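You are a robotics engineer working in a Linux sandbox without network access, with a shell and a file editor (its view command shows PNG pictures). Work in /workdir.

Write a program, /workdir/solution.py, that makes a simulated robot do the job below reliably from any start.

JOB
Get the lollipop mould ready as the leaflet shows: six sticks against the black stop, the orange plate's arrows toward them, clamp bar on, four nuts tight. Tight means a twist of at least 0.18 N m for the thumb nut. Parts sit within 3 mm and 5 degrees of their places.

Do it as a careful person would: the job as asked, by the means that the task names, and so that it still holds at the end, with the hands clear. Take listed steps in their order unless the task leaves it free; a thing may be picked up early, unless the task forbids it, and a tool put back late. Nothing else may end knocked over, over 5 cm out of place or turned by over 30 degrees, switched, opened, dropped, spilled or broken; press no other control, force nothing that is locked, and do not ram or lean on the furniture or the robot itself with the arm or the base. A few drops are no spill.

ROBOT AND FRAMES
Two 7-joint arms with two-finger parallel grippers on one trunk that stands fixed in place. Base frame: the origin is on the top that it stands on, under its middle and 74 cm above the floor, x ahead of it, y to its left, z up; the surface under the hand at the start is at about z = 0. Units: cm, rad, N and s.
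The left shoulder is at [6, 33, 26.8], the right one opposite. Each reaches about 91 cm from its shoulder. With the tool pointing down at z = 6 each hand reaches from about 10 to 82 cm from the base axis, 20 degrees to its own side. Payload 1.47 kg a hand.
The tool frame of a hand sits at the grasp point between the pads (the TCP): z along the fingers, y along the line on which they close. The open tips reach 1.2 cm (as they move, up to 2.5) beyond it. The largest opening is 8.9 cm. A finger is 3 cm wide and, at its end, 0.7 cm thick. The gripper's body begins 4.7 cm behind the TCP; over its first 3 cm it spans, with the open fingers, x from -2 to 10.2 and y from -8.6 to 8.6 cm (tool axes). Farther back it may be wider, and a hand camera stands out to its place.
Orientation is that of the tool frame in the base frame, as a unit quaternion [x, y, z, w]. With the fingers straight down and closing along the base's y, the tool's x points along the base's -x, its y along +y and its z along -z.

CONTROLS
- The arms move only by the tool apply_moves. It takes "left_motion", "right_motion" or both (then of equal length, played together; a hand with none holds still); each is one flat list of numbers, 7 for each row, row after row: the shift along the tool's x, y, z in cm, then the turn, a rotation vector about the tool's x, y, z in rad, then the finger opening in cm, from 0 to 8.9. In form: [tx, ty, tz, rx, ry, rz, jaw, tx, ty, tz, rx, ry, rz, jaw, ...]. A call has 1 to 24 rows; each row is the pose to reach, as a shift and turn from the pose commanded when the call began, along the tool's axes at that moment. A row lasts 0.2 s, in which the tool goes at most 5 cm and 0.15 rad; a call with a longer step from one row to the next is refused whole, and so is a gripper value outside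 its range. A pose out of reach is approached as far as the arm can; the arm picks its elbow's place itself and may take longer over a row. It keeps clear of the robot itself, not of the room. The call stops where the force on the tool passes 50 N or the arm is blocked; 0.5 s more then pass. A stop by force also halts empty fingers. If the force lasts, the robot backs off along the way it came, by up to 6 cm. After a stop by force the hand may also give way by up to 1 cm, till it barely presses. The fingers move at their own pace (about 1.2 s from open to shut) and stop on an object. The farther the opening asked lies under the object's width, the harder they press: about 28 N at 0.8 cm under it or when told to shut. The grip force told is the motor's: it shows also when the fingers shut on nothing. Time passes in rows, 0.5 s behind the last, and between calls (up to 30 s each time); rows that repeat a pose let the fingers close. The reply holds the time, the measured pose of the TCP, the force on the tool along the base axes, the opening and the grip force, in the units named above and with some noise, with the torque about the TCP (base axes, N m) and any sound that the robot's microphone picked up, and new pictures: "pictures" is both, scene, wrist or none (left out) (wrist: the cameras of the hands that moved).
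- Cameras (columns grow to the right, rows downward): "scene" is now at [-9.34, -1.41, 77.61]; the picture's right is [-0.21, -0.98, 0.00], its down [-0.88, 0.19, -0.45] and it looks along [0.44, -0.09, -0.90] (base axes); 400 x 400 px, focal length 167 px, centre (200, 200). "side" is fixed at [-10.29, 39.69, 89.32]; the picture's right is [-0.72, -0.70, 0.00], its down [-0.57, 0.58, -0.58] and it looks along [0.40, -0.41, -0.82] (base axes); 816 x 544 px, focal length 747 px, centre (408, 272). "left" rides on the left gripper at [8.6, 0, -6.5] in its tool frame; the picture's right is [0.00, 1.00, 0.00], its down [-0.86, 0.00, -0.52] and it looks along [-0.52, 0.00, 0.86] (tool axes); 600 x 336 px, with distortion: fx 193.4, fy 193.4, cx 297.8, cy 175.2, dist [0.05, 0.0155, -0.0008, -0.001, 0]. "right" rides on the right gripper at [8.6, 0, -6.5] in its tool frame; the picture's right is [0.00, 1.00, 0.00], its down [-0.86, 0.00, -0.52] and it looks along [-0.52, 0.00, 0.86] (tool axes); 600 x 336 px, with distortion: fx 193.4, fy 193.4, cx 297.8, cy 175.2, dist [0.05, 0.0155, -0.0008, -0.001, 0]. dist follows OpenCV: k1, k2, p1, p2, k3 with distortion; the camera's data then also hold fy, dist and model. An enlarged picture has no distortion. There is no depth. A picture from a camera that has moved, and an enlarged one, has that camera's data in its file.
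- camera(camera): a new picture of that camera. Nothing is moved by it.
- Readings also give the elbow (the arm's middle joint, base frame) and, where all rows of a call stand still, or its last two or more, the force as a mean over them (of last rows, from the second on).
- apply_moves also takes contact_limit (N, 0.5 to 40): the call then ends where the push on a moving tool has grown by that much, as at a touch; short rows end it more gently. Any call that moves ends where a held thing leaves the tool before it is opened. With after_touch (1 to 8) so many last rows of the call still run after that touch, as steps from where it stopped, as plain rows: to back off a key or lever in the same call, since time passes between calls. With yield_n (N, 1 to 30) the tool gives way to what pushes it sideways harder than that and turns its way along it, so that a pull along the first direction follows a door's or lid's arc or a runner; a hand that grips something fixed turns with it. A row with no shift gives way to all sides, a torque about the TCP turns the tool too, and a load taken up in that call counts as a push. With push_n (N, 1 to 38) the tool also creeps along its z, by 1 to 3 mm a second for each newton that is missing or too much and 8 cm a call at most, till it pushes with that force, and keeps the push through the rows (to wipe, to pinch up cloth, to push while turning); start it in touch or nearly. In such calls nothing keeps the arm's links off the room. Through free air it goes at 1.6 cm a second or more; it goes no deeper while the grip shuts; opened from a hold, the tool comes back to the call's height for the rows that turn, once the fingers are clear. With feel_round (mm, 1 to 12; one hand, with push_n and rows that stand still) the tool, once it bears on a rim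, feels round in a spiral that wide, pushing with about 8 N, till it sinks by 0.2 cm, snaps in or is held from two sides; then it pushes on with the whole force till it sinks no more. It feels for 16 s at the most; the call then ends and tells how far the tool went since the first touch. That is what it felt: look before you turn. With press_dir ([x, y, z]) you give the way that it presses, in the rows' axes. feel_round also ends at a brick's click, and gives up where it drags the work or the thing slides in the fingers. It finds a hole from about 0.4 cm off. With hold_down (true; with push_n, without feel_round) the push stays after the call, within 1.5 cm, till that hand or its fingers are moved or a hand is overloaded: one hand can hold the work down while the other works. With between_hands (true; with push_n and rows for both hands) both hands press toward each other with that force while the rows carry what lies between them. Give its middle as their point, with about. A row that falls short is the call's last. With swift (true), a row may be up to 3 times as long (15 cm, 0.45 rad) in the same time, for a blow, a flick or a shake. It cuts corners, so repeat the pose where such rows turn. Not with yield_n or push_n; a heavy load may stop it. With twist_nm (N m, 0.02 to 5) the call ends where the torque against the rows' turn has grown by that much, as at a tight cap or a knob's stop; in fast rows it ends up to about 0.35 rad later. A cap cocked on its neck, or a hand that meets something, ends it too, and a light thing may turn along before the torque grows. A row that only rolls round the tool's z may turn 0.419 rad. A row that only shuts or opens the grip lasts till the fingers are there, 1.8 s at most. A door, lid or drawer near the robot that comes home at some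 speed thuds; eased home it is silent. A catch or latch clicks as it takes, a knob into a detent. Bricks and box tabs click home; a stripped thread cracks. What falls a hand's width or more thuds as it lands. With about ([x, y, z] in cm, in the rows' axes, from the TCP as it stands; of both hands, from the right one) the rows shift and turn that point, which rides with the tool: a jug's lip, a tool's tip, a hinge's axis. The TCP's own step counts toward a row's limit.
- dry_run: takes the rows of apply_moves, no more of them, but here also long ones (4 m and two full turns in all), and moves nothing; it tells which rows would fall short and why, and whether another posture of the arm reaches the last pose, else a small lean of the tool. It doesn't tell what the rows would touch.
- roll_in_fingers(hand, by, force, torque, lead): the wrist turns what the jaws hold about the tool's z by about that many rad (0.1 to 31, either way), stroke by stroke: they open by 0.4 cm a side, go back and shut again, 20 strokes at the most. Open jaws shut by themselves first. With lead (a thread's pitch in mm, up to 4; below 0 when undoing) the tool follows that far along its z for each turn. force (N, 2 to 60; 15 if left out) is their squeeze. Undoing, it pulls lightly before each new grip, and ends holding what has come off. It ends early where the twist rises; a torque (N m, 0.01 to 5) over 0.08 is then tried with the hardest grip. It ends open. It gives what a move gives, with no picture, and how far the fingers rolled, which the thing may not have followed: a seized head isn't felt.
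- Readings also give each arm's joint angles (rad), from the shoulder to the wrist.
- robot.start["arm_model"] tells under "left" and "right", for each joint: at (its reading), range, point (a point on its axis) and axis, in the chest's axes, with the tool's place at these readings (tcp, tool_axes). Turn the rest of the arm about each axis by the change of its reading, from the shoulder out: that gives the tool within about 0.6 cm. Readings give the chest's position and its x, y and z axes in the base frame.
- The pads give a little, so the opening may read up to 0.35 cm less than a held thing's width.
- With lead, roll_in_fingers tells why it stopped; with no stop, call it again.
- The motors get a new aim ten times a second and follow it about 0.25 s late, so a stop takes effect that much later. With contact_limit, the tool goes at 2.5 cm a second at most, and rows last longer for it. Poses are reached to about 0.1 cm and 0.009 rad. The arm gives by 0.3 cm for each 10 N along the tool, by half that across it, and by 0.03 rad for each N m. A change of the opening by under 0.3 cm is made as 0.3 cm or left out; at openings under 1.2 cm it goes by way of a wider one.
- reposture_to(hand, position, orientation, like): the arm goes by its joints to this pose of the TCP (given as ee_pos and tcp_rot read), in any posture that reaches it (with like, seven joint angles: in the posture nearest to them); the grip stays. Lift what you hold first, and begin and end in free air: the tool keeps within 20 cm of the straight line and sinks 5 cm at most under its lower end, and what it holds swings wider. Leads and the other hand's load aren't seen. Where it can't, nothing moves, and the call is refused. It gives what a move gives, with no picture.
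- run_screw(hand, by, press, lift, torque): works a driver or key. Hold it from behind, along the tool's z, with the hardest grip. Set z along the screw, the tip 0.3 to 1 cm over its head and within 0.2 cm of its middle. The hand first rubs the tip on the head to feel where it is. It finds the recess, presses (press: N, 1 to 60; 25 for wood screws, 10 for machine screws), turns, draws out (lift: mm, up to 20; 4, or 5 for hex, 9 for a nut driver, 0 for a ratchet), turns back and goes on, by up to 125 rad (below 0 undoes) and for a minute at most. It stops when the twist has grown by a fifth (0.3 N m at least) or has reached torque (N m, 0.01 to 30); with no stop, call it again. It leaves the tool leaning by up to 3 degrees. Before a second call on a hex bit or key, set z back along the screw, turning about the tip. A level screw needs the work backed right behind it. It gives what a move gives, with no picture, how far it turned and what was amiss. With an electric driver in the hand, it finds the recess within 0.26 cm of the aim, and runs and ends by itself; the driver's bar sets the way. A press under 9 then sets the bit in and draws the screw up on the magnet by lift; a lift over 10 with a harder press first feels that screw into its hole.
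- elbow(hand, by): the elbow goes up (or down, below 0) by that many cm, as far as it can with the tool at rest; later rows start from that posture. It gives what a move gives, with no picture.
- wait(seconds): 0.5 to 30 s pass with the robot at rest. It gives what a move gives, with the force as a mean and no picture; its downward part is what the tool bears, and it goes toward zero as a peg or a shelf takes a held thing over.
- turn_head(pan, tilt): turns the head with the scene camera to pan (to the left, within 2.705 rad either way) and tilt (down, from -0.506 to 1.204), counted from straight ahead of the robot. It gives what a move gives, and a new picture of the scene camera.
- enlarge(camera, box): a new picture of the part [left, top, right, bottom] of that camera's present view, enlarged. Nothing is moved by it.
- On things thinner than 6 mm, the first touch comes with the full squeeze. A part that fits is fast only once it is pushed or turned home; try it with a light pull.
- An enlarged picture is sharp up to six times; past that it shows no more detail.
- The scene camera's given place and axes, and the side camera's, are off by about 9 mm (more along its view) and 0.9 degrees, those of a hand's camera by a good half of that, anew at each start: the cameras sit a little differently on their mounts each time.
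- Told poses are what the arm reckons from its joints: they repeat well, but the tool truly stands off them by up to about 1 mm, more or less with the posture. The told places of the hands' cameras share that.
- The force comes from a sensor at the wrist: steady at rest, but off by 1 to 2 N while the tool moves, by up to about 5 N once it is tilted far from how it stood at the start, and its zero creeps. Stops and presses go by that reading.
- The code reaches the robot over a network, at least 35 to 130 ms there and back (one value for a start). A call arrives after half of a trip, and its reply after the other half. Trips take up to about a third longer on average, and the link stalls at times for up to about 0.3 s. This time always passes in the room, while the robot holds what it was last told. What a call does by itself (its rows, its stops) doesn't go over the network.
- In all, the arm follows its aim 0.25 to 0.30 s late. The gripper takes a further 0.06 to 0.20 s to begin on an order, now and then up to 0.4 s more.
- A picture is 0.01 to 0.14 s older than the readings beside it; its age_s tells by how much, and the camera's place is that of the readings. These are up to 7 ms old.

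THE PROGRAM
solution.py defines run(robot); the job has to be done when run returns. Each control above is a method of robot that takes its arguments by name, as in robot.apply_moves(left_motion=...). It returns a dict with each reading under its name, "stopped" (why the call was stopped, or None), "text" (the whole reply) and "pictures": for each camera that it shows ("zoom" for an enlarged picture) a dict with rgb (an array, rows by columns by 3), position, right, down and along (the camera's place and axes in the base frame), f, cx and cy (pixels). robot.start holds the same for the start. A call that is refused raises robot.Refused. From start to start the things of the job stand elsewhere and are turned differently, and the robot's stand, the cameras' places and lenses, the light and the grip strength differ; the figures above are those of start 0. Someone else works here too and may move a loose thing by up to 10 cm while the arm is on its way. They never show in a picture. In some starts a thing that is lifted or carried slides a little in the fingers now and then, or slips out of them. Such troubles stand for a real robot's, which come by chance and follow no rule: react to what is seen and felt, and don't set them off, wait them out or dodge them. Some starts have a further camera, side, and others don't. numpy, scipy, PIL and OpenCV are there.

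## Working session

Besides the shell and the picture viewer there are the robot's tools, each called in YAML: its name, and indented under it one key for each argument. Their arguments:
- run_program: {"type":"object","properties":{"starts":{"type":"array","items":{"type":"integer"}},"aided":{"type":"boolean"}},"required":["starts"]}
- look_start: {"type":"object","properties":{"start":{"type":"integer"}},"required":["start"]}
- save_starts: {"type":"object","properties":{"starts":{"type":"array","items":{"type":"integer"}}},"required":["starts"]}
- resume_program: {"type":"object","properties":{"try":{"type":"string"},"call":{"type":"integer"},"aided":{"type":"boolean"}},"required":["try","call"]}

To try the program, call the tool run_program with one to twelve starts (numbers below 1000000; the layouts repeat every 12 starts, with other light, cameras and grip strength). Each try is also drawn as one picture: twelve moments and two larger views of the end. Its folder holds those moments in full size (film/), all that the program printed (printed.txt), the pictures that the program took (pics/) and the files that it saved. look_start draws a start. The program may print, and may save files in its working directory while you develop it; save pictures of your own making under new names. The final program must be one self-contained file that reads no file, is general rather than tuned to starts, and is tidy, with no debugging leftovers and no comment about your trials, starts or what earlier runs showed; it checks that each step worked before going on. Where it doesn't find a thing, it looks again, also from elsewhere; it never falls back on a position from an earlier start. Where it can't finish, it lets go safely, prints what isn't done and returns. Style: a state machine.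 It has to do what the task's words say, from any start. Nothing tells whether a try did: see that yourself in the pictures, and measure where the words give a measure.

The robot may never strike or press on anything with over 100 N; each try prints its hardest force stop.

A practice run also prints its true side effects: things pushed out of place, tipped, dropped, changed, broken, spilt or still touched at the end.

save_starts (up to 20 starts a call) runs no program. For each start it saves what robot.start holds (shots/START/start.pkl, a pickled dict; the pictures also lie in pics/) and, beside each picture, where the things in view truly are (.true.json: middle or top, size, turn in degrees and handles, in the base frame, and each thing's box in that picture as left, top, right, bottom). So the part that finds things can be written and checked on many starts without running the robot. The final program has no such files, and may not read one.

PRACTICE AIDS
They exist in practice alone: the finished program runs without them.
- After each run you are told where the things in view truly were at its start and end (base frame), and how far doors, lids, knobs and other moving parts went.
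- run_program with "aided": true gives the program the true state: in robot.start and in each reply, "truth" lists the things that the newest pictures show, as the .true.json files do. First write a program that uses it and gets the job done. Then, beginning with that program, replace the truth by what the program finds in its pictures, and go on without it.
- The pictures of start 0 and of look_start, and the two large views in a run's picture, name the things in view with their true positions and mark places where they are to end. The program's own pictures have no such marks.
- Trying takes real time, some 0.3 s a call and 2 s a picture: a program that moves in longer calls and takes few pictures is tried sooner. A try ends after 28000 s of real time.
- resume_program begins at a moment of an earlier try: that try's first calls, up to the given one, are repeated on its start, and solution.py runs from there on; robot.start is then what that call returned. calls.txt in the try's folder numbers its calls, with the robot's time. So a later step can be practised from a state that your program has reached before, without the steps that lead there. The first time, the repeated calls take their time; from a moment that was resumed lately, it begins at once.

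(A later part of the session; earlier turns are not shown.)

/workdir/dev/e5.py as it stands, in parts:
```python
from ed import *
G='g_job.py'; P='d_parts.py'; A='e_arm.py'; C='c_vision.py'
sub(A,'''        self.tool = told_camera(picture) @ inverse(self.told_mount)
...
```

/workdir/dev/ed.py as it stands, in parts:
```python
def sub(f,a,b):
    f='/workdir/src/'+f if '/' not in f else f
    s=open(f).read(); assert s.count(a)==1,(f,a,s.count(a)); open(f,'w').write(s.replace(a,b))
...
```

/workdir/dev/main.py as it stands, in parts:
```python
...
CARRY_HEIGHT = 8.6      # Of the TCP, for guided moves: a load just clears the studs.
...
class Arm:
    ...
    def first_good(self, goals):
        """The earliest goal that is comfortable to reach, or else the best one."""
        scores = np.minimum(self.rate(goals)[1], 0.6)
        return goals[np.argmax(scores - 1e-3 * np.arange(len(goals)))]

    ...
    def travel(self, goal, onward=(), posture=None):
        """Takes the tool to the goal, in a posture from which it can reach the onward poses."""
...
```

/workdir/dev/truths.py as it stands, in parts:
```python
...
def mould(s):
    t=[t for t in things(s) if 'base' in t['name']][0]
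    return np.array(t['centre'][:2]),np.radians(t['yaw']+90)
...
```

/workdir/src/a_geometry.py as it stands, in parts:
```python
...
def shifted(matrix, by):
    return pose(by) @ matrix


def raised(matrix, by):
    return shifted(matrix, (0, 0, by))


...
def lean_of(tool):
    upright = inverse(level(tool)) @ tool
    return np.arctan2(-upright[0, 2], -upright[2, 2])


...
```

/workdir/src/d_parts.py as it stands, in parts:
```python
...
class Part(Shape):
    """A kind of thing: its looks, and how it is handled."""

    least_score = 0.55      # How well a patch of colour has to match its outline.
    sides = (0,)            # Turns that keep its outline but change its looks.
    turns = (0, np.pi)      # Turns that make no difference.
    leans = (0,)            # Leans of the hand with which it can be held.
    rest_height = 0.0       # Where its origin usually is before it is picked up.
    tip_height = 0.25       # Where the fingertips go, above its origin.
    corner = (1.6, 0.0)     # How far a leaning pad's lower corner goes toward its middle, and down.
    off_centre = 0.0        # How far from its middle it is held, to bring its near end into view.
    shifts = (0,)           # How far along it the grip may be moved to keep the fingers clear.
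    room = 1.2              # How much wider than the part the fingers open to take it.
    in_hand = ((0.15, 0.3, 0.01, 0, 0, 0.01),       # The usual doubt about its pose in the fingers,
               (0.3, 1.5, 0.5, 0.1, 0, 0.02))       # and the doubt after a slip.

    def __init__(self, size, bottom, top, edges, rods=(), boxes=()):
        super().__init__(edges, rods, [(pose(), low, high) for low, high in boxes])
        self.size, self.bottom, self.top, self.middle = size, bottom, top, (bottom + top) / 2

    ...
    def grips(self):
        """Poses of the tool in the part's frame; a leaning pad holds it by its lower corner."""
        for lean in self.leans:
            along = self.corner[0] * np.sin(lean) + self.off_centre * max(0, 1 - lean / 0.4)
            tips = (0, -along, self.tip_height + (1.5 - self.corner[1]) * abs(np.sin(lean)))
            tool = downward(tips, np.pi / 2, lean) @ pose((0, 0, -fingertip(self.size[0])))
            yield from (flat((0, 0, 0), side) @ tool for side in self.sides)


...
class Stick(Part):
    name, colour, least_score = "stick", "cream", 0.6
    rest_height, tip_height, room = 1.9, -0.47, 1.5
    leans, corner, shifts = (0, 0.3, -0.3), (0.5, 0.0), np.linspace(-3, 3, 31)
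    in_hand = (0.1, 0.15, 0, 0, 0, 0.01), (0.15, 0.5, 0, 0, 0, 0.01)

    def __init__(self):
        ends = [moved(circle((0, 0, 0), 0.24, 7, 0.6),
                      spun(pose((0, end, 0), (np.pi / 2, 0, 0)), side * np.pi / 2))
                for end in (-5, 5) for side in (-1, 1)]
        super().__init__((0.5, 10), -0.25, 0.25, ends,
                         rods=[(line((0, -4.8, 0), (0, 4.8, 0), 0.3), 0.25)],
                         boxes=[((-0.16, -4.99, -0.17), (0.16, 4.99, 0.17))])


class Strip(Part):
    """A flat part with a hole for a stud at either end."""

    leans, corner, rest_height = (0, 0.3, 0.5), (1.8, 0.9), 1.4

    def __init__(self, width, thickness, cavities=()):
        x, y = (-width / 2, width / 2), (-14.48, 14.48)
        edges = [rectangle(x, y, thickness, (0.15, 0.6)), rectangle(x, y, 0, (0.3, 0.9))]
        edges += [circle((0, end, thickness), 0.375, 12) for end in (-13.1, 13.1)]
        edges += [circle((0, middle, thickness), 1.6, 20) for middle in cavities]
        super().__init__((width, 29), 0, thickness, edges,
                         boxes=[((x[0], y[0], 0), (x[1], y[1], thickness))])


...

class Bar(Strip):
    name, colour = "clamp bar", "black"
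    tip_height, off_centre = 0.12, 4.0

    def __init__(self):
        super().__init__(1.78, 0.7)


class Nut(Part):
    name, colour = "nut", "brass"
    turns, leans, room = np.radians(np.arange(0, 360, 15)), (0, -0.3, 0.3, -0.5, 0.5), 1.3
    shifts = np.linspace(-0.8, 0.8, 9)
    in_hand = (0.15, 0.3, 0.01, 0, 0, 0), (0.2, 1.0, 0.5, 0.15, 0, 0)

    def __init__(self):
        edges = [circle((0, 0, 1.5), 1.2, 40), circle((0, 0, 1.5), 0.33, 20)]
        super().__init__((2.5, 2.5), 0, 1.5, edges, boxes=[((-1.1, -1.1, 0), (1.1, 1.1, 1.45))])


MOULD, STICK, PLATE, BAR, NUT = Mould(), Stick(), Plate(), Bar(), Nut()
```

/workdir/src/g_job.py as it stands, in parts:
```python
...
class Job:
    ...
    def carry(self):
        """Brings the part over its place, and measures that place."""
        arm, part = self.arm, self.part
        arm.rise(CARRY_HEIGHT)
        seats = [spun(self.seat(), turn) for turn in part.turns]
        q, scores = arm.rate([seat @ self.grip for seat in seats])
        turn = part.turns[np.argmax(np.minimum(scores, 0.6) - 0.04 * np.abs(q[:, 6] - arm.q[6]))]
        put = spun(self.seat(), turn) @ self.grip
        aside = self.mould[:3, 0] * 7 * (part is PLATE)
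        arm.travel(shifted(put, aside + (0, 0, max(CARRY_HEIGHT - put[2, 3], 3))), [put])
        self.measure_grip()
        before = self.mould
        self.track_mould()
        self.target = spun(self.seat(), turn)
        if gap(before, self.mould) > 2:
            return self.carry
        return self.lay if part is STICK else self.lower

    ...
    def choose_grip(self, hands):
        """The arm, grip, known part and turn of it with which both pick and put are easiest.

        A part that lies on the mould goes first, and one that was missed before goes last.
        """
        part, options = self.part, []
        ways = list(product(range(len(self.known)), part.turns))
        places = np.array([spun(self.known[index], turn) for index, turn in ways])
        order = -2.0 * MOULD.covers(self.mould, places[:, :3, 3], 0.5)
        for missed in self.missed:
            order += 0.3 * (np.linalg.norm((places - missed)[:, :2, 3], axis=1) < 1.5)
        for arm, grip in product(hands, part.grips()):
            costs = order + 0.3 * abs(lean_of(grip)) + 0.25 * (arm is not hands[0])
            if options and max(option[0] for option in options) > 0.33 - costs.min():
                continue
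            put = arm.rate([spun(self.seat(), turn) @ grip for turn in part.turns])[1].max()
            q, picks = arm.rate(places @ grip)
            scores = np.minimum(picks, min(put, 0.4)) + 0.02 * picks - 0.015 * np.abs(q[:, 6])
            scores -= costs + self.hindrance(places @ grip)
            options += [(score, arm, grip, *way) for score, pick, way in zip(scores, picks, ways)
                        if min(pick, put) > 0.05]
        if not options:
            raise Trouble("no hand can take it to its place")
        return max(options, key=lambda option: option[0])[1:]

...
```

```bash
cd /workdir/dev && python3 - <<'EOF'
from ed import *
sub('d_parts.py','''    leans = (0,)            # Leans of the hand with which it can be held.
''','''    holds = [(0, 0)]        # Leans of the hand, each with a distance from its middle.
''')
sub('d_parts.py','''    off_centre = 0.0        # How far from its middle it is held, to bring its near end into view.
''','')
sub('d_parts.py','''        for lean in self.leans:
            along = self.corner[0] * np.sin(lean) + self.off_centre * max(0, 1 - lean / 0.4)
''','''        for lean, off_centre in self.holds:
            along = self.corner[0] * np.sin(lean) + off_centre
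''')
sub('d_parts.py','''    leans, corner, shifts = (0, 0.3, -0.3), (0.5, 0.0), np.linspace(-3, 3, 31)
''','''    holds = [(0, 0), (0.3, 0), (-0.3, 0)]
    corner, shifts = (0.5, 0.0), np.linspace(-3, 3, 31)
''')
sub('d_parts.py','''    leans, corner, rest_height = (0, 0.3, 0.5), (1.8, 0.9), 1.4
''','''    holds = [(0, 0), (0.3, 0), (0.5, 0), (0.7, 0)]
    corner, rest_height = (1.8, 0.9), 1.4
''')
sub('d_parts.py','''class Bar(Strip):
    name, colour = "clamp bar", "black"
    tip_height, off_centre = 0.12, 4.0
''','''class Bar(Strip):
    """An upright hand holds it off its middle, so that the camera sees one of its ends."""

    name, colour, tip_height = "clamp bar", "black", 0.12
    holds = [(0, 4), (0.3, 1), (0.5, 0), (0.7, 0), (0.5, -4), (0.7, -4)]
''')
sub('d_parts.py','''    name, colour = "nut", "brass"
    turns, leans, room = np.radians(np.arange(0, 360, 15)), (0, -0.3, 0.3, -0.5, 0.5), 1.3
    shifts = np.linspace(-0.8, 0.8, 9)
''','''    name, colour, room = "nut", "brass", 1.3
    turns, shifts = np.radians(np.arange(0, 360, 15)), np.linspace(-0.8, 0.8, 9)
    holds = [(lean, 0) for lean in (0, -0.3, 0.3, -0.5, 0.5)]
''')
sub('g_job.py','''            costs = order + 0.3 * abs(lean_of(grip)) + 0.25 * (arm is not hands[0])
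''','''            strain = abs(lean_of(grip)) * (0.3 + 0.04 * abs(grip[1, 3]))
            costs = order + strain + 0.25 * (arm is not hands[0])
''')
sub('g_job.py','''        aside = self.mould[:3, 0] * 7 * (part is PLATE)
        arm.travel(shifted(put, aside + (0, 0, max(CARRY_HEIGHT - put[2, 3], 3))), [put])
''','''        above = raised(put, max(CARRY_HEIGHT - put[2, 3], 3))
        if part is PLATE:       # It would hide the mould from there.
            above = arm.first_good([shifted(above, out * self.mould[:3, 0]) for out in (7, 4, 0)])
        arm.travel(above, [put])
''')
EOF
cd .. ; dev/mk.sh t_dev; cd dev; (for s in 5 18 29 30 44 45; do python3 stress.py $s $((s+1)) v; done > /tmp/s1.txt & for s in 53 62 73 75 76 1; do python3 stress.py $s $((s+1)) v; done > /tmp/s2.txt; wait); cat /tmp/s1.txt /tmp/s2.txt | cut -c1-150 | grep -v SEED;  (python3 mock.py 0 1 2 3 4 5 & python3 mock.py 6 7 8 9 10 11; wait) 2>&1 | grep -v "^The mould" | cut -d} -f2
```

```text
1670 dev/main.py
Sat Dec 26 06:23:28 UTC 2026
   The mould is ready.
   5 sim 766 cpu 10 {'r': 36, 'a': 371, 'short': 0} sL sL sL sL sL sL oR cR0.7 nL [L4.9] nL-0.3 [L4.9] nL-0.5 [L4.9] nL-0.5 [L4.9]
   orange plate: the right hand cannot get to [43.4 -1.6  8.6]
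   Not done: orange plate, clamp bar, nut 1, nut 2, nut 3, nut 4
   6 sim 233 cpu 3 {'r': 22, 'a': 109, 'short': 0} sL sL sL sL sL sL oR
   The mould is ready.
   5 sim 774 cpu 10 {'r': 35, 'a': 397, 'short': 4} sL sL sL sL sL sL oR cR0.7 nL [L4.9] nL-0.3 [L2.8] nL-0.3 [L4.9] nL-0.3 [L4.9]
   nut 4: no hand can take it to its place
   The mould is ready.
   6 sim 782 cpu 11 {'r': 40, 'a': 377, 'short': 2} sL sL sL sL sL sL oR cR0.5 nL [L4.9] nL-0.3 [L4.9] nL-0.3 [L4.9] nL [L4.9]
   The mould is ready.
   8 sim 793 cpu 10 {'r': 40, 'a': 401, 'short': 4} room -1.4->1.5 [2. 2.] -0.06 sL sL sL sL sL sL oR cR0.3 nL [L4.9] nL-0.3 [L3.1] nL-0.3 [L4.2] nL-0
   orange plate: the right hand cannot get to [42.1  1.4  8.6]
   Not done: orange plate, clamp bar, nut 1, nut 2, nut 3, nut 4
   9 sim 234 cpu 4 {'r': 20, 'a': 109, 'short': 0} sL sL sL sL sL sL oR
   clamp bar: the right hand cannot get to [9.5 6.2 8.6]
   Not done: clamp bar, nut 1, nut 2, nut 3, nut 4
   5 sim 276 cpu 4 {'r': 23, 'a': 124, 'short': 0} sL sL sL sL sL sL0.3 oR cR0.7
   clamp bar: no hand can take it to its place
   Not done: clamp bar, nut 1, nut 2, nut 3, nut 4
   2 sim 413 cpu 10 {'r': 61, 'a': 148, 'short': 0} sL sL sL sL sL sL0.3 oR
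   The mould is ready.
   1 sim 765 cpu 10 {'r': 35, 'a': 373, 'short': 0} sL sL sL sL sL sL oR cR0.5 nL [L4.9] nL [L4.9] nL-0.3 [L4.9] nL-0.5 [L4.9]
   The mould is ready.
   3 sim 786 cpu 10 {'r': 33, 'a': 373, 'short': 0} sL sL sL sL sL sL oR cR0.5 nL [L4.9] nL-0.3 [L4.9] nL-0.3 [L4.9] nL-0.5 [L4.9]
   The mould is ready.
   4 sim 781 cpu 10 {'r': 36, 'a': 377, 'short': 3} sL sL sL sL sL sL oR cR0.7 nL [L4.9] nL-0.3 [L4.9] nL-0.3 [L4.9] nL-0.3 [L4.9]
   nut 4: no hand can take it to its place
   The mould is ready.
   1 sim 795 cpu 11 {'r': 37, 'a': 383, 'short': 0} sL sL sL sL sL sL oR cR0.5 nL [L4.9] nL-0.3 [L4.9] nL-0.3 [L4.9] nL-0.3 [R3.7]
 sL sL sL sL sL sL oR cR0.5 nL [L4.9] nL [L3.0] nL [L4.9] nL-0.3 [L4.9]
 sL sL sL sL sL sL oR cR0.7 nL [L4.9] nL [L4.9] nL-0.3 [L4.9] nL-0.5 [L4.9]
 sL sL sL sL sL sL oR cR0.5 nL [L4.9] nL-0.3 [L3.3] nL-0.3 [L4.9] nL-0.3 [L4.9]
 room -4.2->0.9 [3.  2.5] 0.24 sL sL sL sL sL sL oR cR nL [L4.9] nL [L3.3] nL-0.3 [L4.9] nL-0.3 [L3.8]
 room -2.9->1.7 [2. 1.] 0.24 sL sL sL sL sL sL oR cR nL [L4.9] nL [L3.8] nL [L4.9] nL-0.3 [L4.9]
 sL sL sL sL sL sL oR cR0.5 nL [L4.9] nL [L3.1] nL-0.3 [L4.9] nL-0.3 [L3.8]
 sL sL sL sL sL sL oR cR0.5 nL [L4.9] nL [L4.9] nL-0.3 [L4.9] nL-0.5 [L4.9]
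 sL sL sL sL sL sL oR cR nL [L4.9] nL [L4.9] nL-0.3 [L4.9] nL-0.3 [L4.9]
 sL sL sL sL sL sL oR cR nL [L4.9] nL-0.3 [L4.9] nL-0.3 [L4.9] nL-0.5 [L4.9]
 sL sL sL sL sL sL oR cR nL [L4.9] nL [L4.9] nL-0.3 [L4.9] nL-0.3 [L4.9]
 room -1.4->1.6 [ 1.5 -0.5] -0.12 sL sL sL sL sL0.3 sL0.3 oR0.3 cR0.5 nL-0.3 [L4.9] nL-0.3 [L4.9] nL-0.5 [L4.9] nL-0.3 [R3.8]
 sL sL sL sL sL sL oR cR nL [L4.9] nL [L4.9] nL [L4.9] nL-0.5 [L4.9]
```

```bash
cd /workdir && ls && wc -l src/*.py && cat dev/mk.sh && cat src/d_parts.py
```

```text
__pycache__
dev
pics
runs
shots
solution.py
src
src_v1
src_v2
src_v3
start0
   99 src/a_geometry.py
  106 src/b_kinematics.py
  346 src/c_vision.py
  165 src/d_parts.py
  308 src/e_arm.py
  103 src/f_driver.py
  543 src/g_job.py
 1670 total
#!/bin/bash
cd /workdir; cat src/[a-z]_*.py > dev/main.py
if [ -n "$1" ]; then cat dev/main.py dev/hooks.py dev/$1.py > solution.py; else cp dev/main.py solution.py; fi
python3 -m py_compile solution.py; wc -l dev/main.py; date
# --------------------------------------------------------------------------------------- parts
# Every part has its long axis along y and its origin in the middle of its underside; a stick's
# origin lies on its axis.  In the mould's frame x runs from the black stop to the cavities.

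SLOTS = 4.0 * (np.arange(6) - 2.5)
STUDS = [(3.9, 13.1), (-3.9, -13.1), (3.9, -13.1), (-3.9, 13.1)]
STUD_TOP = 3.9
STOP_FACE = -5.9
BLOCK_WIDTH = 5.6
THREAD_PITCH = 0.1


class Part(Shape):
    """A kind of thing: its looks, and how it is handled."""

    least_score = 0.55      # How well a patch of colour has to match its outline.
    sides = (0,)            # Turns that keep its outline but change its looks.
    turns = (0, np.pi)      # Turns that make no difference.
    holds = [(0, 0)]        # Leans of the hand, each with a distance from its middle.
    rest_height = 0.0       # Where its origin usually is before it is picked up.
    tip_height = 0.25       # Where the fingertips go, above its origin.
    corner = (1.6, 0.0)     # How far a leaning pad's lower corner goes toward its middle, and down.
    shifts = (0,)           # How far along it the grip may be moved to keep the fingers clear.
    room = 1.2              # How much wider than the part the fingers open to take it.
    in_hand = ((0.15, 0.3, 0.01, 0, 0, 0.01),       # The usual doubt about its pose in the fingers,
               (0.3, 1.5, 0.5, 0.1, 0, 0.02))       # and the doubt after a slip.

    def __init__(self, size, bottom, top, edges, rods=(), boxes=()):
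        super().__init__(edges, rods, [(pose(), low, high) for low, high in boxes])
        self.size, self.bottom, self.top, self.middle = size, bottom, top, (bottom + top) / 2

    def spread(self, across, up, tilt=0.0):
        """Doubt in all six ways, leaving out the turns that do not show."""
        width, length = self.size
        return (across, across, up, min(tilt, 3 / length), tilt * (width > 1),
                across / length * (width != length))

    def corners(self, place, spare=0.0):
        x, y = np.array(self.size) / 2 + spare
        return apply(place, [(a, b, c) for a in (-x, x) for b in np.linspace(-y, y, 7)
                             for c in (self.bottom, self.top)])

    def covers(self, place, points, spare=0.0):
        """Which points lie over or under the part."""
        local = apply(inverse(place), points)[..., :2]
        return np.all(np.abs(local) < np.array(self.size) / 2 + spare, -1)

    def hull(self, place, spare=0.1):
        x, y = np.array(self.size) / 2 + spare
        return place, (-x, -y, self.bottom), (x, y, self.top)

    def grips(self):
        """Poses of the tool in the part's frame; a leaning pad holds it by its lower corner."""
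        for lean, off_centre in self.holds:
            along = self.corner[0] * np.sin(lean) + off_centre
            tips = (0, -along, self.tip_height + (1.5 - self.corner[1]) * abs(np.sin(lean)))
            tool = downward(tips, np.pi / 2, lean) @ pose((0, 0, -fingertip(self.size[0])))
            yield from (flat((0, 0, 0), side) @ tool for side in self.sides)


class Mould(Part):
    name, colour, sides = "mould", "any", (0, np.pi)

    def __init__(self):
        edges = [rectangle((-6.39, -5.95), (-11.48, 11.48), 2.46, (0.15, 0.8)),
                 line((6.7, -14.5, 2), (6.7, 14.5, 2), 0.6),
                 line((-6.48, -14.4, 1.03), (-6.48, 14.4, 1.03), 0.6)]
        boxes = [((-6.48, -14.39, 0), (6.7, 14.39, 1)), ((1.1, -14.5, 0), (6.7, 14.5, 2)),
                 ((-6.4, -11.5, 0), (-5.95, 11.5, 2.46))]
        boxes += [((x - 0.2, y - 0.2, 0), (x + 0.2, y + 0.2, STUD_TOP - 0.05)) for x, y in STUDS]
        for y in (-1, 1):
            edges += [line((1.1, 14.5 * y, 2), (6.7, 14.5 * y, 2), 0.35),
                      line((-2.4, 14.39 * y, 1.03), (0.5, 14.39 * y, 1.03), 0.3),
                      line((-6.48, 14.39 * y, 1.03), (-5.3, 14.39 * y, 1.03), 0.3)]
        for ends in zip(np.r_[-14.3, SLOTS + 0.495], np.r_[SLOTS - 0.495, 14.3]):
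            edges += [rectangle((-4.77, -3.03), ends, 2.28, (0.35, 0.6)),
                      line((1.11, ends[0], 2), (1.11, ends[1], 2), 0.6)]
            boxes.append(((-4.77, ends[0], 0), (-3.03, ends[1], 2.28)))
        for y in SLOTS:
            edges.append(circle((3.9, y, 2), 1.595, 20, 2.7))
            edges += [line((1.11, y + side, 2), (2.3, y + side, 2), 0.35) for side in (-0.31, 0.31)]
        edges += [circle((x, y, STUD_TOP), 0.19, 8) for x, y in STUDS]
        super().__init__((13.2, 29), 0, 2.4, edges, boxes=boxes)

    def grips(self):
        """It is taken across the block that holds the cavities."""
        for side in self.sides:
            yield downward((3.9, 0, 1.3 + fingertip(BLOCK_WIDTH)), np.pi / 2 + side)


class Stick(Part):
    name, colour, least_score = "stick", "cream", 0.6
    rest_height, tip_height, room = 1.9, -0.47, 1.5
    holds = [(0, 0), (0.3, 0), (-0.3, 0)]
    corner, shifts = (0.5, 0.0), np.linspace(-3, 3, 31)
    in_hand = (0.1, 0.15, 0, 0, 0, 0.01), (0.15, 0.5, 0, 0, 0, 0.01)

    def __init__(self):
        ends = [moved(circle((0, 0, 0), 0.24, 7, 0.6),
                      spun(pose((0, end, 0), (np.pi / 2, 0, 0)), side * np.pi / 2))
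                for end in (-5, 5) for side in (-1, 1)]
        super().__init__((0.5, 10), -0.25, 0.25, ends,
                         rods=[(line((0, -4.8, 0), (0, 4.8, 0), 0.3), 0.25)],
                         boxes=[((-0.16, -4.99, -0.17), (0.16, 4.99, 0.17))])


class Strip(Part):
    """A flat part with a hole for a stud at either end."""

    holds = [(0, 0), (0.3, 0), (0.5, 0), (0.7, 0)]
    corner, rest_height = (1.8, 0.9), 1.4

    def __init__(self, width, thickness, cavities=()):
        x, y = (-width / 2, width / 2), (-14.48, 14.48)
        edges = [rectangle(x, y, thickness, (0.15, 0.6)), rectangle(x, y, 0, (0.3, 0.9))]
        edges += [circle((0, end, thickness), 0.375, 12) for end in (-13.1, 13.1)]
        edges += [circle((0, middle, thickness), 1.6, 20) for middle in cavities]
        super().__init__((width, 29), 0, thickness, edges,
                         boxes=[((x[0], y[0], 0), (x[1], y[1], thickness))])


class Plate(Strip):
    """Its arrows lie along its -x edge and point that way."""

    name, colour, least_score = "orange plate", "orange", 0.35
    sides, turns = (0, np.pi), (0,)

    def __init__(self):
        super().__init__(BLOCK_WIDTH, 1.0, SLOTS)

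    def by_arrows(self, place, views):
        """The pose itself or its half turn, whichever puts the arrows on the dark marks."""
        reds = []
        for turn in self.sides:
            marks = apply(spun(place, turn), [(-2.1, y, self.top) for y in SLOTS])
            tones = [sample(view.tone, view.project(marks[view.shows(marks)])) for view in views]
            reds.append(np.median(np.concatenate(tones)[:, 0]))
        if not min(reds) < 0.85 * max(reds):
            raise Trouble("the plate's arrows cannot be made out")
        return spun(place, self.sides[np.argmin(reds)])


class Bar(Strip):
    """An upright hand holds it off its middle, so that the camera sees one of its ends."""

    name, colour, tip_height = "clamp bar", "black", 0.12
    holds = [(0, 4), (0.3, 1), (0.5, 0), (0.7, 0), (0.5, -4), (0.7, -4)]

    def __init__(self):
        super().__init__(1.78, 0.7)


class Nut(Part):
    name, colour, room = "nut", "brass", 1.3
    turns, shifts = np.radians(np.arange(0, 360, 15)), np.linspace(-0.8, 0.8, 9)
    holds = [(lean, 0) for lean in (0, -0.3, 0.3, -0.5, 0.5)]
    in_hand = (0.15, 0.3, 0.01, 0, 0, 0), (0.2, 1.0, 0.5, 0.15, 0, 0)

    def __init__(self):
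        edges = [circle((0, 0, 1.5), 1.2, 40), circle((0, 0, 1.5), 0.33, 20)]
        super().__init__((2.5, 2.5), 0, 1.5, edges, boxes=[((-1.1, -1.1, 0), (1.1, 1.1, 1.45))])


MOULD, STICK, PLATE, BAR, NUT = Mould(), Stick(), Plate(), Bar(), Nut()
```

```bash
cd /workdir && cat src/g_job.py
```

```text
# ----------------------------------------------------------------------------------------- job

# Places (x, y toward the hand's own side, yaw) from which a hand looks over the table.
STATIONS = [(30, 14, 0.3), (30, 42, 0.5), (24, -4, 0), (32, 24, 1.5), (30, -4, -1.4), (32, 50, 1.4)]
# Views of the mould (y on it, yaw, lean, distance) that tell where a camera sits on its hand.
CALIBRATION_VIEWS = [(0, 0, 0.3, 24), (-7, 0.9, 0, 20), (7, 1.8, 0, 20), (0, 2.8, 0.25, 20)]
# Circles on which a part that rests on its studs is moved round till its holes find them.
WIGGLES = (0.08, 0.15, 0.22, 0.3, 0.4, 0.15)
# How far a stud has to stand from an arm's base and from the mast for a hand to turn its nut.
BASE_ROOM, MAST_ROOM = 14.0, 10.5
BASE_GIRTH = 9.5        # How far from the axis of an arm's base a part can be lifted freely.
# A finger's outer side: how far out from its pad, and how far back from its tip.
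FINGER_PROFILE = [(0, 0), (0.35, 0), (0.7, 0), (1.1, 1.0), (2.0, 2.6), (3.0, 2.6)]
TRIES = 7               # For each step.


class Step:
    """One part to put on: where it belongs on the mould, and where it is let go."""

    def __init__(self, name, part, place, yaw=0.0):
        self.name, self.part, self.seat = name, part, flat(place, yaw)
        self.failures = 0


class Job:
    """A state machine: each state is a method that returns the next state."""

    def __init__(self, robot):
        self.robot = robot
        self.left, self.right = Arm(robot, "left"), Arm(robot, "right")
        self.left.other, self.right.other = self.right, self.left
        self.arm = self.left
        self.todo = [Step(f"stick {n}", STICK, (STOP_FACE + 5, y, 2.0), np.pi / 2)
                     for n, y in enumerate(SLOTS, 1)]
        self.todo += [Step(PLATE.name, PLATE, (3.9, 0, 2.0)), Step(BAR.name, BAR, (-3.9, 0, 2.3))]
        self.todo += [Step(f"nut {n}", NUT, (x, y, STUD_TOP - 0.3))
                      for n, (x, y) in enumerate(STUDS, 1)]
        self.done = []
        self.mould = None       # Its pose.
        self.home = None        # Where it stood before it was slid to make room.
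        self.slides = 0
        self.assembly = MOULD   # Its shape, with all that has been put on.
        self.known = []         # Poses of loose parts of the kind that is needed now.
        self.loose = None       # The one of them that is being fetched.
        self.astray = []        # The pose of a part that has missed its place.
        self.missed = []        # Poses of the tool at which it did not get a part.
        self.grip = None        # The tool's pose in that part's frame.
        self.holding = False
        self.askew = False      # Whether the part has turned or slid in the fingers.
        self.on_stud = False    # Whether it is a nut that has been left on its stud.
        self.target = None      # Where the part is to go, in the base frame.

    def run(self):
        state = self.prepare
        while state:
            try:
                state = state()
            except (Trouble, self.robot.Refused) as trouble:
                if not self.todo or state == self.give_up:
                    break
                print(f"{self.step.name}: {trouble}")
                self.step.failures += 1
                state = self.recover if self.step.failures < TRIES else self.give_up
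        print("Not done: " + ", ".join(step.name for step in self.todo) if self.todo
              else "The mould is ready.")

    @property
    def step(self):
        return self.todo[0]

    @property
    def part(self):
        return self.step.part

    def seat(self):
        seat = level(self.mould @ self.step.seat)
        return raised(seat, self.step.seat[2, 3] - seat[2, 3])

    # States

    def prepare(self):
        """Clears the view with both arms and finds the mould."""
        arms = [self.left, self.right]
        for arm in arms[::-1] if self.right.tool[1, 3] < -25 else arms:
            arm.park()
        self.find_mould()
        self.take_turn(self.arm)
        return self.make_room

    def make_room(self):
        """Slides the mould a little if a stud stands too near to the robot for a hand."""
        if self.slides >= 3 or self.room_round(self.mould) > 0.3:
            return self.find
        if self.home is None or gap(self.home, self.mould) > 5:
            self.home = self.mould
        self.slides += 1
        goal = self.roomier_place()
        if self.room_round(goal) < self.room_round(self.mould) + 0.3:
            return self.find
        ways = list(product((self.arm, self.arm.other), MOULD.grips()))
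        scores = [min(0.5, *arm.rate([self.mould @ grip, goal @ grip])[1]) for arm, grip in ways]
        arm, grip = ways[np.argmax(scores)]
        self.take_turn(arm)
        arm.fingers(BLOCK_WIDTH + 1.2)
        arm.travel(raised(self.mould @ grip, 8), [self.mould @ grip, goal @ grip])
        self.track_mould()
        arm.move(raised(self.mould @ grip, 8), raised(self.mould @ grip, 4))
        if arm.feel(self.mould @ grip, 5, step=0.3):
            raise Trouble("the fingers met something on the way down to the mould")
        arm.fingers(BLOCK_WIDTH - 0.9)
        arm.feel(goal @ grip, 30, step=0.15)
        self.mould = level(arm.tool @ inverse(grip))
        arm.fingers(BLOCK_WIDTH + 1.2)
        arm.rise(CRUISE_HEIGHT)
        self.track_mould()
        return self.make_room

    def find(self):
        """Finds a loose part for this step and settles the hand and the grip for it."""
        hands = [self.right, self.left] if isinstance(self.part, Strip) else [self.left, self.right]
        wanted = sum(step.part is self.part for step in self.todo) if self.part is NUT else 1
        for arm in hands[::-1] if self.step.failures % 4 == 3 else hands:
            if not self.known:
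                self.take_turn(arm)
                self.known = self.survey(self.part, wanted + 9 * (self.step.failures >= 3))
        if not self.known:
            raise Trouble("no such part is in sight")
        arm, self.grip, index, turn = self.choose_grip(hands)
        self.loose = spun(self.known.pop(index), turn)
        self.take_turn(arm)
        return self.approach

    def approach(self):
        """Goes above the part and looks at it closely."""
        arm, part = self.arm, self.part
        pick = self.loose @ self.grip
        arm.fingers(part.size[0] + part.room + 2 * (part is BAR))
        self.missed.append(pick)
        arm.travel(raised(pick, CRUISE_HEIGHT - pick[2, 3]), [pick])
        if not arm.in_reach(arm.straight([pick], 1.0)):
            raise Trouble(f"the {arm.side} hand cannot get down to it")
        views = arm.look_twice(part.corners(self.loose, 1.5))
        fit = best_fit(part, self.loose, part.spread(1.0, 0.4), part.spread(1.3, 1.5, 0.2), views,
                       floor=-part.bottom)
        if fit.support < 0.6 or part is PLATE and angle_between(
                PLATE.by_arrows(fit.place, views), fit.place) > 1:
            raise Trouble("it is not where it was seen")
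        self.missed.pop()
        above_table = fit.place[2, 3] + part.bottom
        self.loose = raised(fit.place, -above_table * (above_table < 0.25))
        return self.pick

    def pick(self):
        """Takes the part, where the fingers have room, and lifts it."""
        arm, part = self.arm, self.part
        grips = np.array([shifted(self.grip, (0, y, 0)) for y in part.shifts])
        self.grip = grips[np.argmin(self.hindrance(self.loose @ grips) + 0.1 * np.abs(part.shifts))]
        pick = self.loose @ self.grip
        pick = raised(pick, self.overlap(pick))
        self.missed.append(pick)
        clear = max(CARRY_HEIGHT - pick[2, 3], part.top - part.tip_height + 1.5)
        arm.move(raised(pick, clear + 1.5), raised(pick, clear), jaw=part.size[0] + part.room)
        if arm.feel(pick, 5, step=0.3):
            if arm.tool[2, 3] > pick[2, 3] + 0.45:
                raise Trouble("the fingers met something on the way down")
            arm.move(raised(arm.aim, 0.1))
        arm.fingers(max(0, part.size[0] - 0.9))
        if not self.has_hold():
            raise Trouble("the fingers did not get hold of it")
        x, _, z = apply(inverse(self.loose @ self.grip), arm.tool[:3, 3])
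        self.grip = self.grip @ pose((x, 0, z))
        aside = self.way_out()
        self.loose = shifted(self.loose, aside)
        if arm.feel(raised(shifted(arm.aim, aside), 1.5), 7, step=0.5):
            self.check_hold()
            raise Trouble("it does not come up with the fingers")
        self.holding, self.missed = True, self.missed[:-1]
        width, length = part.size
        arm.load = [(*apply(inverse(self.grip), (0, y, 0)), width / 2 + 2)
                    for y in np.linspace(-1, 1, 5) * (length - width) / 2]
        arm.rise(CARRY_HEIGHT)
        self.check_hold()
        if isinstance(part, Strip):
            self.measure_grip()
        return self.carry

    def carry(self):
        """Brings the part over its place, and measures that place."""
        arm, part = self.arm, self.part
        arm.rise(CARRY_HEIGHT)
        seats = [spun(self.seat(), turn) for turn in part.turns]
        q, scores = arm.rate([seat @ self.grip for seat in seats])
        turn = part.turns[np.argmax(np.minimum(scores, 0.6) - 0.04 * np.abs(q[:, 6] - arm.q[6]))]
        put = spun(self.seat(), turn) @ self.grip
        above = raised(put, max(CARRY_HEIGHT - put[2, 3], 3))
        if part is PLATE:       # It would hide the mould from there.
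            above = arm.first_good([shifted(above, out * self.mould[:3, 0]) for out in (7, 4, 0)])
        arm.travel(above, [put])
        self.measure_grip()
        before = self.mould
        self.track_mould()
        self.target = spun(self.seat(), turn)
        if gap(before, self.mould) > 2:
            return self.carry
        return self.lay if part is STICK else self.lower

    def lay(self):
        """Lays a stick in its grooves and slides it against the stop.

        Fingers that hold it off its middle may come down on the comb; it then sinks in by itself.
        """
        arm, away = self.arm, self.mould[:3, 0]
        offset = away @ (self.target @ self.grip - self.target)[:3, 3]
        spare = np.clip(0.25 - offset / 2, 0.15, 0.45) + 0.3 * (self.step.failures % 2)
        put = shifted(self.target, spare * away) @ self.grip
        on_comb = self.overlap(put) > 0.75
        if on_comb:
            put = shifted(put, (0.15 - spare) * away)
        arm.move(raised(put, arm.aim[2, 3] - put[2, 3]), raised(put, 1.3))
        arm.feel(raised(put, -0.3), 3, step=0.2)
        height = arm.tool[2, 3] - put[2, 3]
        self.check_hold()
        if height > (1.1 if on_comb else 0.65):
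            raise Trouble(f"it came to rest {10 * height:.0f} mm too high")
        if not on_comb:
            arm.move(raised(arm.aim, 0.08))
            at_stop = shifted(arm.aim, -spare * away)
            for _ in range(3):
                arm.feel(shifted(at_stop, -0.55 * away), 2, step=0.06)
                if away @ (arm.tool - at_stop)[:3, 3] < 0.07:
                    break
            if height > 0.3:
                arm.feel(raised(arm.aim, -height), 3)
        self.let_go()
        arm.rise(CRUISE_HEIGHT)
        return self.inspect

    def lower(self):
        """Lowers a part with holes onto its studs."""
        arm, part = self.arm, self.part
        put = self.target @ self.grip
        arm.move(raised(put, arm.aim[2, 3] - put[2, 3]),
                 raised(put, STUD_TOP + 0.6 - self.target[2, 3]))
        arm.feel(raised(put, -0.3), 3, step=0.12 if part is NUT else 0.2)
        allowed = 0.15 if part is NUT else 0.6
        for radius in WIGGLES:
            if arm.tool[2, 3] - put[2, 3] > allowed and self.has_hold():
                arm.wiggle(radius, 4)
        height = arm.tool[2, 3] - put[2, 3]
        self.check_hold()
        if height > (allowed if part is NUT else 0.9):
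            raise Trouble(f"it came to rest {10 * height:.0f} mm too high")
        self.let_go()
        self.on_stud = part is NUT
        arm.rise(CRUISE_HEIGHT)
        return self.screw if part is NUT else self.inspect

    def screw(self):
        """Turns the nut down its stud and tightens it."""
        arm, first, sweep, posture = self.choose_sweep()
        self.take_turn(arm)
        start = flat(self.seat()[:3, 3], first) @ NUT_GRIP
        arm.fingers(NUT.size[0] + NUT.room)
        arm.travel(raised(start, CRUISE_HEIGHT - start[2, 3]), [start], posture)
        self.target[2, 3], self.on_stud = self.seat()[2, 3], False
        driver = Driver(arm, self.check_place()[:3, 3], first, sweep)
        self.on_stud = True
        driver.take_hold()
        driver.run_down()
        driver.tighten()
        arm.rise(CRUISE_HEIGHT)
        self.target[:3, 3] = *driver.foot[:2], NUT_SEAT
        return self.inspect

    def inspect(self):
        self.check_place()
        return self.next_step

    def next_step(self):
        step = self.todo.pop(0)
        self.done.append(step)
        self.on_stud = False
        self.assembly = self.assembly.joined(
            step.part, raised(step.seat, self.target[2, 3] - step.seat[2, 3]))
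        if not self.todo:
            return self.finish
        if self.part is not step.part:
            self.known, self.missed = [], []
        if isinstance(step.part, Strip):
            self.track_mould()
        return self.make_room

    def recover(self):
        """Starts the step again from wherever the trouble has left it."""
        if self.holding and self.has_hold():
            return self.put_back if self.askew else self.carry
        self.let_go()
        self.arm.rise(CRUISE_HEIGHT)
        if self.on_stud:
            return self.screw
        self.known, self.astray = self.astray, []
        return self.make_room if self.mould is not None else self.prepare

    def put_back(self):
        """Sets down what is held where it came from."""
        arm, pick = self.arm, self.loose @ self.grip
        above = raised(pick, max(arm.aim[2, 3], CARRY_HEIGHT) - pick[2, 3])
        if gap(arm.aim, above) > 1:
            arm.rise(CRUISE_HEIGHT)
            arm.travel(raised(pick, CRUISE_HEIGHT - pick[2, 3]), [pick])
        arm.feel(raised(pick, -0.3), 4, step=0.3)
        self.let_go()
        return self.recover

    def give_up(self):
        if self.holding and self.has_hold():
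            self.put_back()
        self.let_go()
        return self.finish

    def finish(self):
        self.arm.park()

    # Hands

    def take_turn(self, arm):
        """Makes this the working arm."""
        if arm is not self.arm:
            self.arm.park()
            self.arm = arm
        arm.mould = self.mould
        if not arm.calibrated:
            self.calibrate()

    def has_hold(self):
        return abs(self.arm.width - self.part.size[0]) < 0.3 and self.arm.jaw < self.part.size[0]

    def check_hold(self):
        if not self.has_hold():
            raise Trouble("it slipped out of the fingers")

    def let_go(self):
        self.arm.fingers(max(self.arm.jaw, self.part.size[0] + (0.55 if self.part is BAR else 0.9)))
        self.holding, self.askew, self.arm.load = False, False, []

    def overlap(self, tools, spare=0.0):
        """How far the shutting fingers would reach into the table or the mould at these poses."""
        width, room = self.part.size[0], self.part.room
        points = np.array([(x, side * ((width + room) / 2 + y), fingertip(width) - back, 1)
                           for x in np.linspace(-1.5, 1.5, 9) for side in (-1, 1)
                           for y, back in [(0.1 - room / 2, 0), *FINGER_PROFILE]])
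        points = (points @ np.swapaxes(tools, -1, -2))[..., :3]
        ground = self.assembly.height_at(apply(inverse(self.mould), points), spare)
        return np.maximum(0, ground + 0.08 - points[..., 2]).max(-1)

    def hindrance(self, tools):
        """A toll for picks with little room for the fingers, and for such as have failed."""
        toll = 0.25 * sum(np.minimum(self.overlap(tools, spare), 1) for spare in (0.1, 0.45))
        for missed in self.missed:
            toll += 0.3 * ((np.linalg.norm((tools - missed)[:, :2, 3], axis=1) < 1)
                           & (tools[:, :3, 0] @ missed[:3, 0] > 0.9))
        return toll

    def way_out(self):
        """The level shift that takes the part clear of an arm's base, if it lies close to one."""
        outs = np.vstack([(self.part.corners(self.loose) - arm.chain.shoulder) * (1, 1, 0)
                          for arm in (self.left, self.right)])
        distances = np.linalg.norm(outs, axis=1)
        return unit(outs[np.argmin(distances)]) * np.clip(BASE_GIRTH - distances.min(), 0, 2.5)

    def choose_grip(self, hands):
        """The arm, grip, known part and turn of it with which both pick and put are easiest.

        A part that lies on the mould goes first, and one that was missed before goes last.
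        """
        part, options = self.part, []
        ways = list(product(range(len(self.known)), part.turns))
        places = np.array([spun(self.known[index], turn) for index, turn in ways])
        order = -2.0 * MOULD.covers(self.mould, places[:, :3, 3], 0.5)
        for missed in self.missed:
            order += 0.3 * (np.linalg.norm((places - missed)[:, :2, 3], axis=1) < 1.5)
        for arm, grip in product(hands, part.grips()):
            strain = abs(lean_of(grip)) * (0.3 + 0.04 * abs(grip[1, 3]))
            costs = order + strain + 0.25 * (arm is not hands[0])
            if options and max(option[0] for option in options) > 0.33 - costs.min():
                continue
            put = arm.rate([spun(self.seat(), turn) @ grip for turn in part.turns])[1].max()
            q, picks = arm.rate(places @ grip)
            scores = np.minimum(picks, min(put, 0.4)) + 0.02 * picks - 0.015 * np.abs(q[:, 6])
            scores -= costs + self.hindrance(places @ grip)
            options += [(score, arm, grip, *way) for score, pick, way in zip(scores, picks, ways)
                        if min(pick, put) > 0.05]
        if not options:
            raise Trouble("no hand can take it to its place")
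        return max(options, key=lambda option: option[0])[1:]

    def choose_sweep(self):
        """The arm, and its stretch of yaws, with which this nut is turned down soonest."""
        self.arm.other.mould = self.mould
        options = [(arm, *sweep) for arm in (self.arm, self.arm.other)
                   for sweep in Driver.sweeps(arm, self.seat()[:3, 3])]
        if not options:
            raise Trouble("no hand has room to turn it")
        return min(options, key=lambda option: 2.6 / option[2] + (option[0] is not self.arm))

    def room_round(self, mould):
        """How much more room the studs leave than the hands need."""
        studs = apply(mould, np.c_[STUDS, np.zeros(4)])[:, :2]
        return min(np.linalg.norm(studs - place[:2], axis=1).min() - room for place, room in (
            (self.left.chain.shoulder, BASE_ROOM), (self.right.chain.shoulder, BASE_ROOM),
            (np.zeros(2), MAST_ROOM)))

    def roomier_place(self):
        """The nearest place on bare table, within 4 cm of its home, with room round the studs."""
        middle = self.mould[:3, 3]
        self.arm.fingers(WIDE_OPEN)
        self.hover()
        view = self.arm.look(MOULD.corners(self.mould, 8))
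        rgb, _, points = view.plan(middle[:2] - 24, middle[:2] + 24, 0, 4)
        taken = (colours(rgb)["any"] > 0.5) & view.shows(points, [MOULD.hull(self.mould, 1)])
        things = points[cv2.erode(taken.astype(np.uint8), np.ones((3, 3))) > 0]
        moves = [(x, y, turn) for x in np.arange(-4, 4.1, 0.5) for y in np.arange(-4, 4.1, 0.5)
                 for turn in np.arange(-0.24, 0.25, 0.06) if np.hypot(x, y) <= 4]
        places = [spun(shifted(self.home, (x, y, 0)), turn) for x, y, turn in moves]
        merits = [min(self.room_round(place), 1.5) - 0.1 * np.linalg.norm([x, y, 10 * turn])
                  - 0.6 * MOULD.covers(place, things, 3).any()
                  for place, (x, y, turn) in zip(places, moves)]
        return next((places[index] for index in np.argsort(merits)[::-1]
                     if not MOULD.covers(places[index], things, 1.1).any()), self.mould)

    # Eyes

    def hover(self):
        """Takes the camera high over the mould."""
        arm, middle, yaw = self.arm, self.mould[:3, 3], yaw_of(self.mould)
        arm.travel(arm.first_good([arm.camera_at(middle, 30, yaw + turn, 0.4)
                                   for turn in (0, 0.5, -0.5, 1, -1)]))

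    def overviews(self, first):
        """Pairs of wide pictures: of the mould if something has gone wrong, then of the table."""
        arm = self.arm
        if self.step.failures and self.mould is not None:
            self.hover()
            yield arm.look_twice()
        for x, y, yaw in STATIONS[first:] + STATIONS[:first]:
            views = []
            for back in (0, 6):
                arm.travel(arm.first_good([downward((x - back + out, arm.sign * (y - back), 27),
                                                    arm.sign * (yaw + turn), 0.4)
                                           for out in (0, 5) for turn in (0, 0.5, -0.5)]))
                views.append(arm.look())
            yield views

    def survey(self, part, wanted):
        """Looks over the table, from one place after another, till enough loose parts are found."""
        found = []
        taken = [self.mould @ step.seat for step in self.done if step.part is part]
        if not self.holding:
            self.arm.fingers(WIDE_OPEN)
        for views in self.overviews(1 if isinstance(part, Strip) else 0):
            for fit in sightings(views, part):
                if all(np.hypot(*(fit.place - other)[:2, 3]) > 1.5 for other in found + taken):
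                    found.append(PLATE.by_arrows(fit.place, views) if part is PLATE else fit.place)
            if len(found) >= wanted:
                break
        return found

    def find_mould(self):
        mould, self.arm.mould = self.survey(MOULD, 1), None
        if not mould:
            raise Trouble("the mould is not in sight")
        self.mould = self.arm.mould = flat((*mould[0][:2, 3], 0), yaw_of(mould[0]))

    def calibrate(self):
        """Finds where the camera really sits on the hand, from several views of the mould."""
        arm, fits = self.arm, []
        arm.fingers(WIDE_OPEN)
        for y, yaw, lean, distance in CALIBRATION_VIEWS:
            arm.travel(arm.first_good([
                arm.camera_at(apply(self.mould, (0, arm.sign * y + aside, 2)), distance + more,
                              yaw_of(self.mould) + arm.sign * (yaw + turn), lean)
                for more in (0, 4) for aside in (0, -5, 5) for turn in (0, 0.3, -0.3)]))
            view = arm.look(MOULD.corners(self.mould, 1.5))
            fit = Fit(self.assembly, self.mould, (1.6, 1.6, 1.3, 0.015, 0.015, 0.05), [view])
            if fit.support > 0.6:
                fits.append(fit)
                arm.mount, self.mould, error = true_mount(fits, arm.told_mount)
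        if len(fits) < 3 or error > 0.0015:
            arm.mount = arm.told_mount
            self.find_mould()
            raise Trouble("the views of the mould do not agree")
        arm.calibrated = True

    def track_mould(self):
        """Measures the mould anew from where the hand is; looks for it if it is not there."""
        arm = self.arm
        hidden = [self.part.hull(arm.tool @ inverse(self.grip))] if self.holding else []
        fit = best_fit(self.assembly, level(self.mould), (0.3, 0.3, 0.15, 0.002, 0.002, 0.015),
                       (1.8, 1.8, 0.2, 0.002, 0.002, 0.1),
                       [arm.look(MOULD.corners(self.mould, 1))], hidden)
        if fit.support < 0.5:
            self.find_mould()
            raise Trouble("the mould was not where it had been")
        self.mould = arm.mould = fit.place

    def measure_grip(self):
        """Measures how the part lies in the fingers."""
        arm, part = self.arm, self.part
        arm.settle()
        guess = arm.tool @ inverse(self.grip)
        views = [arm.look([point for point in part.corners(guess, 1.5 if part is STICK else 0.5)
                           if apply(inverse(arm.tool), point)[0] > -7])]
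        fit = best_fit(part, guess, *part.in_hand, views)
        self.check_hold()
        slip = np.abs(part.corners(fit.place) - part.corners(guess)).max()
        if (fit.support < 0.55 or slip > 0.8) and self.step.failures < TRIES - 3:
            self.askew = True
            raise Trouble("it has moved in the fingers")
        if fit.support > 0.5:
            self.grip = inverse(fit.place) @ arm.tool

    def check_place(self):
        """Makes sure that the part sits where it belongs, and returns its pose.

        A part that is down on its studs is in place even if it has dragged the mould a little.
        """
        part, seat = self.part, self.target
        views = self.arm.look_twice(part.corners(seat, 1.5))
        fit = best_fit(part, seat, part.spread(0.4, 0.3), part.spread(1.2, 1.5, 0.15), views,
                       self.assembly.solid(self.mould), floor=min(seat[2, 3], NUT_SEAT))
        if fit.support < 0.5:
            raise Trouble("it is not to be seen in its place")
        ends = [(0, side * part.size[1] / 2, part.top) for side in (-1, 1)]
        miss = apply(fit.place, ends) - apply(seat, ends)
        aside, above = (0.2, 0.4) if part is STICK else (0.7, 0.3)
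        if np.abs(miss[:, :2]).max() > aside or miss[:, 2].max() > above:
            self.astray = [fit.place]
            raise Trouble("it does not sit right")
        return fit.place


def run(robot):
    Job(robot).run()
```

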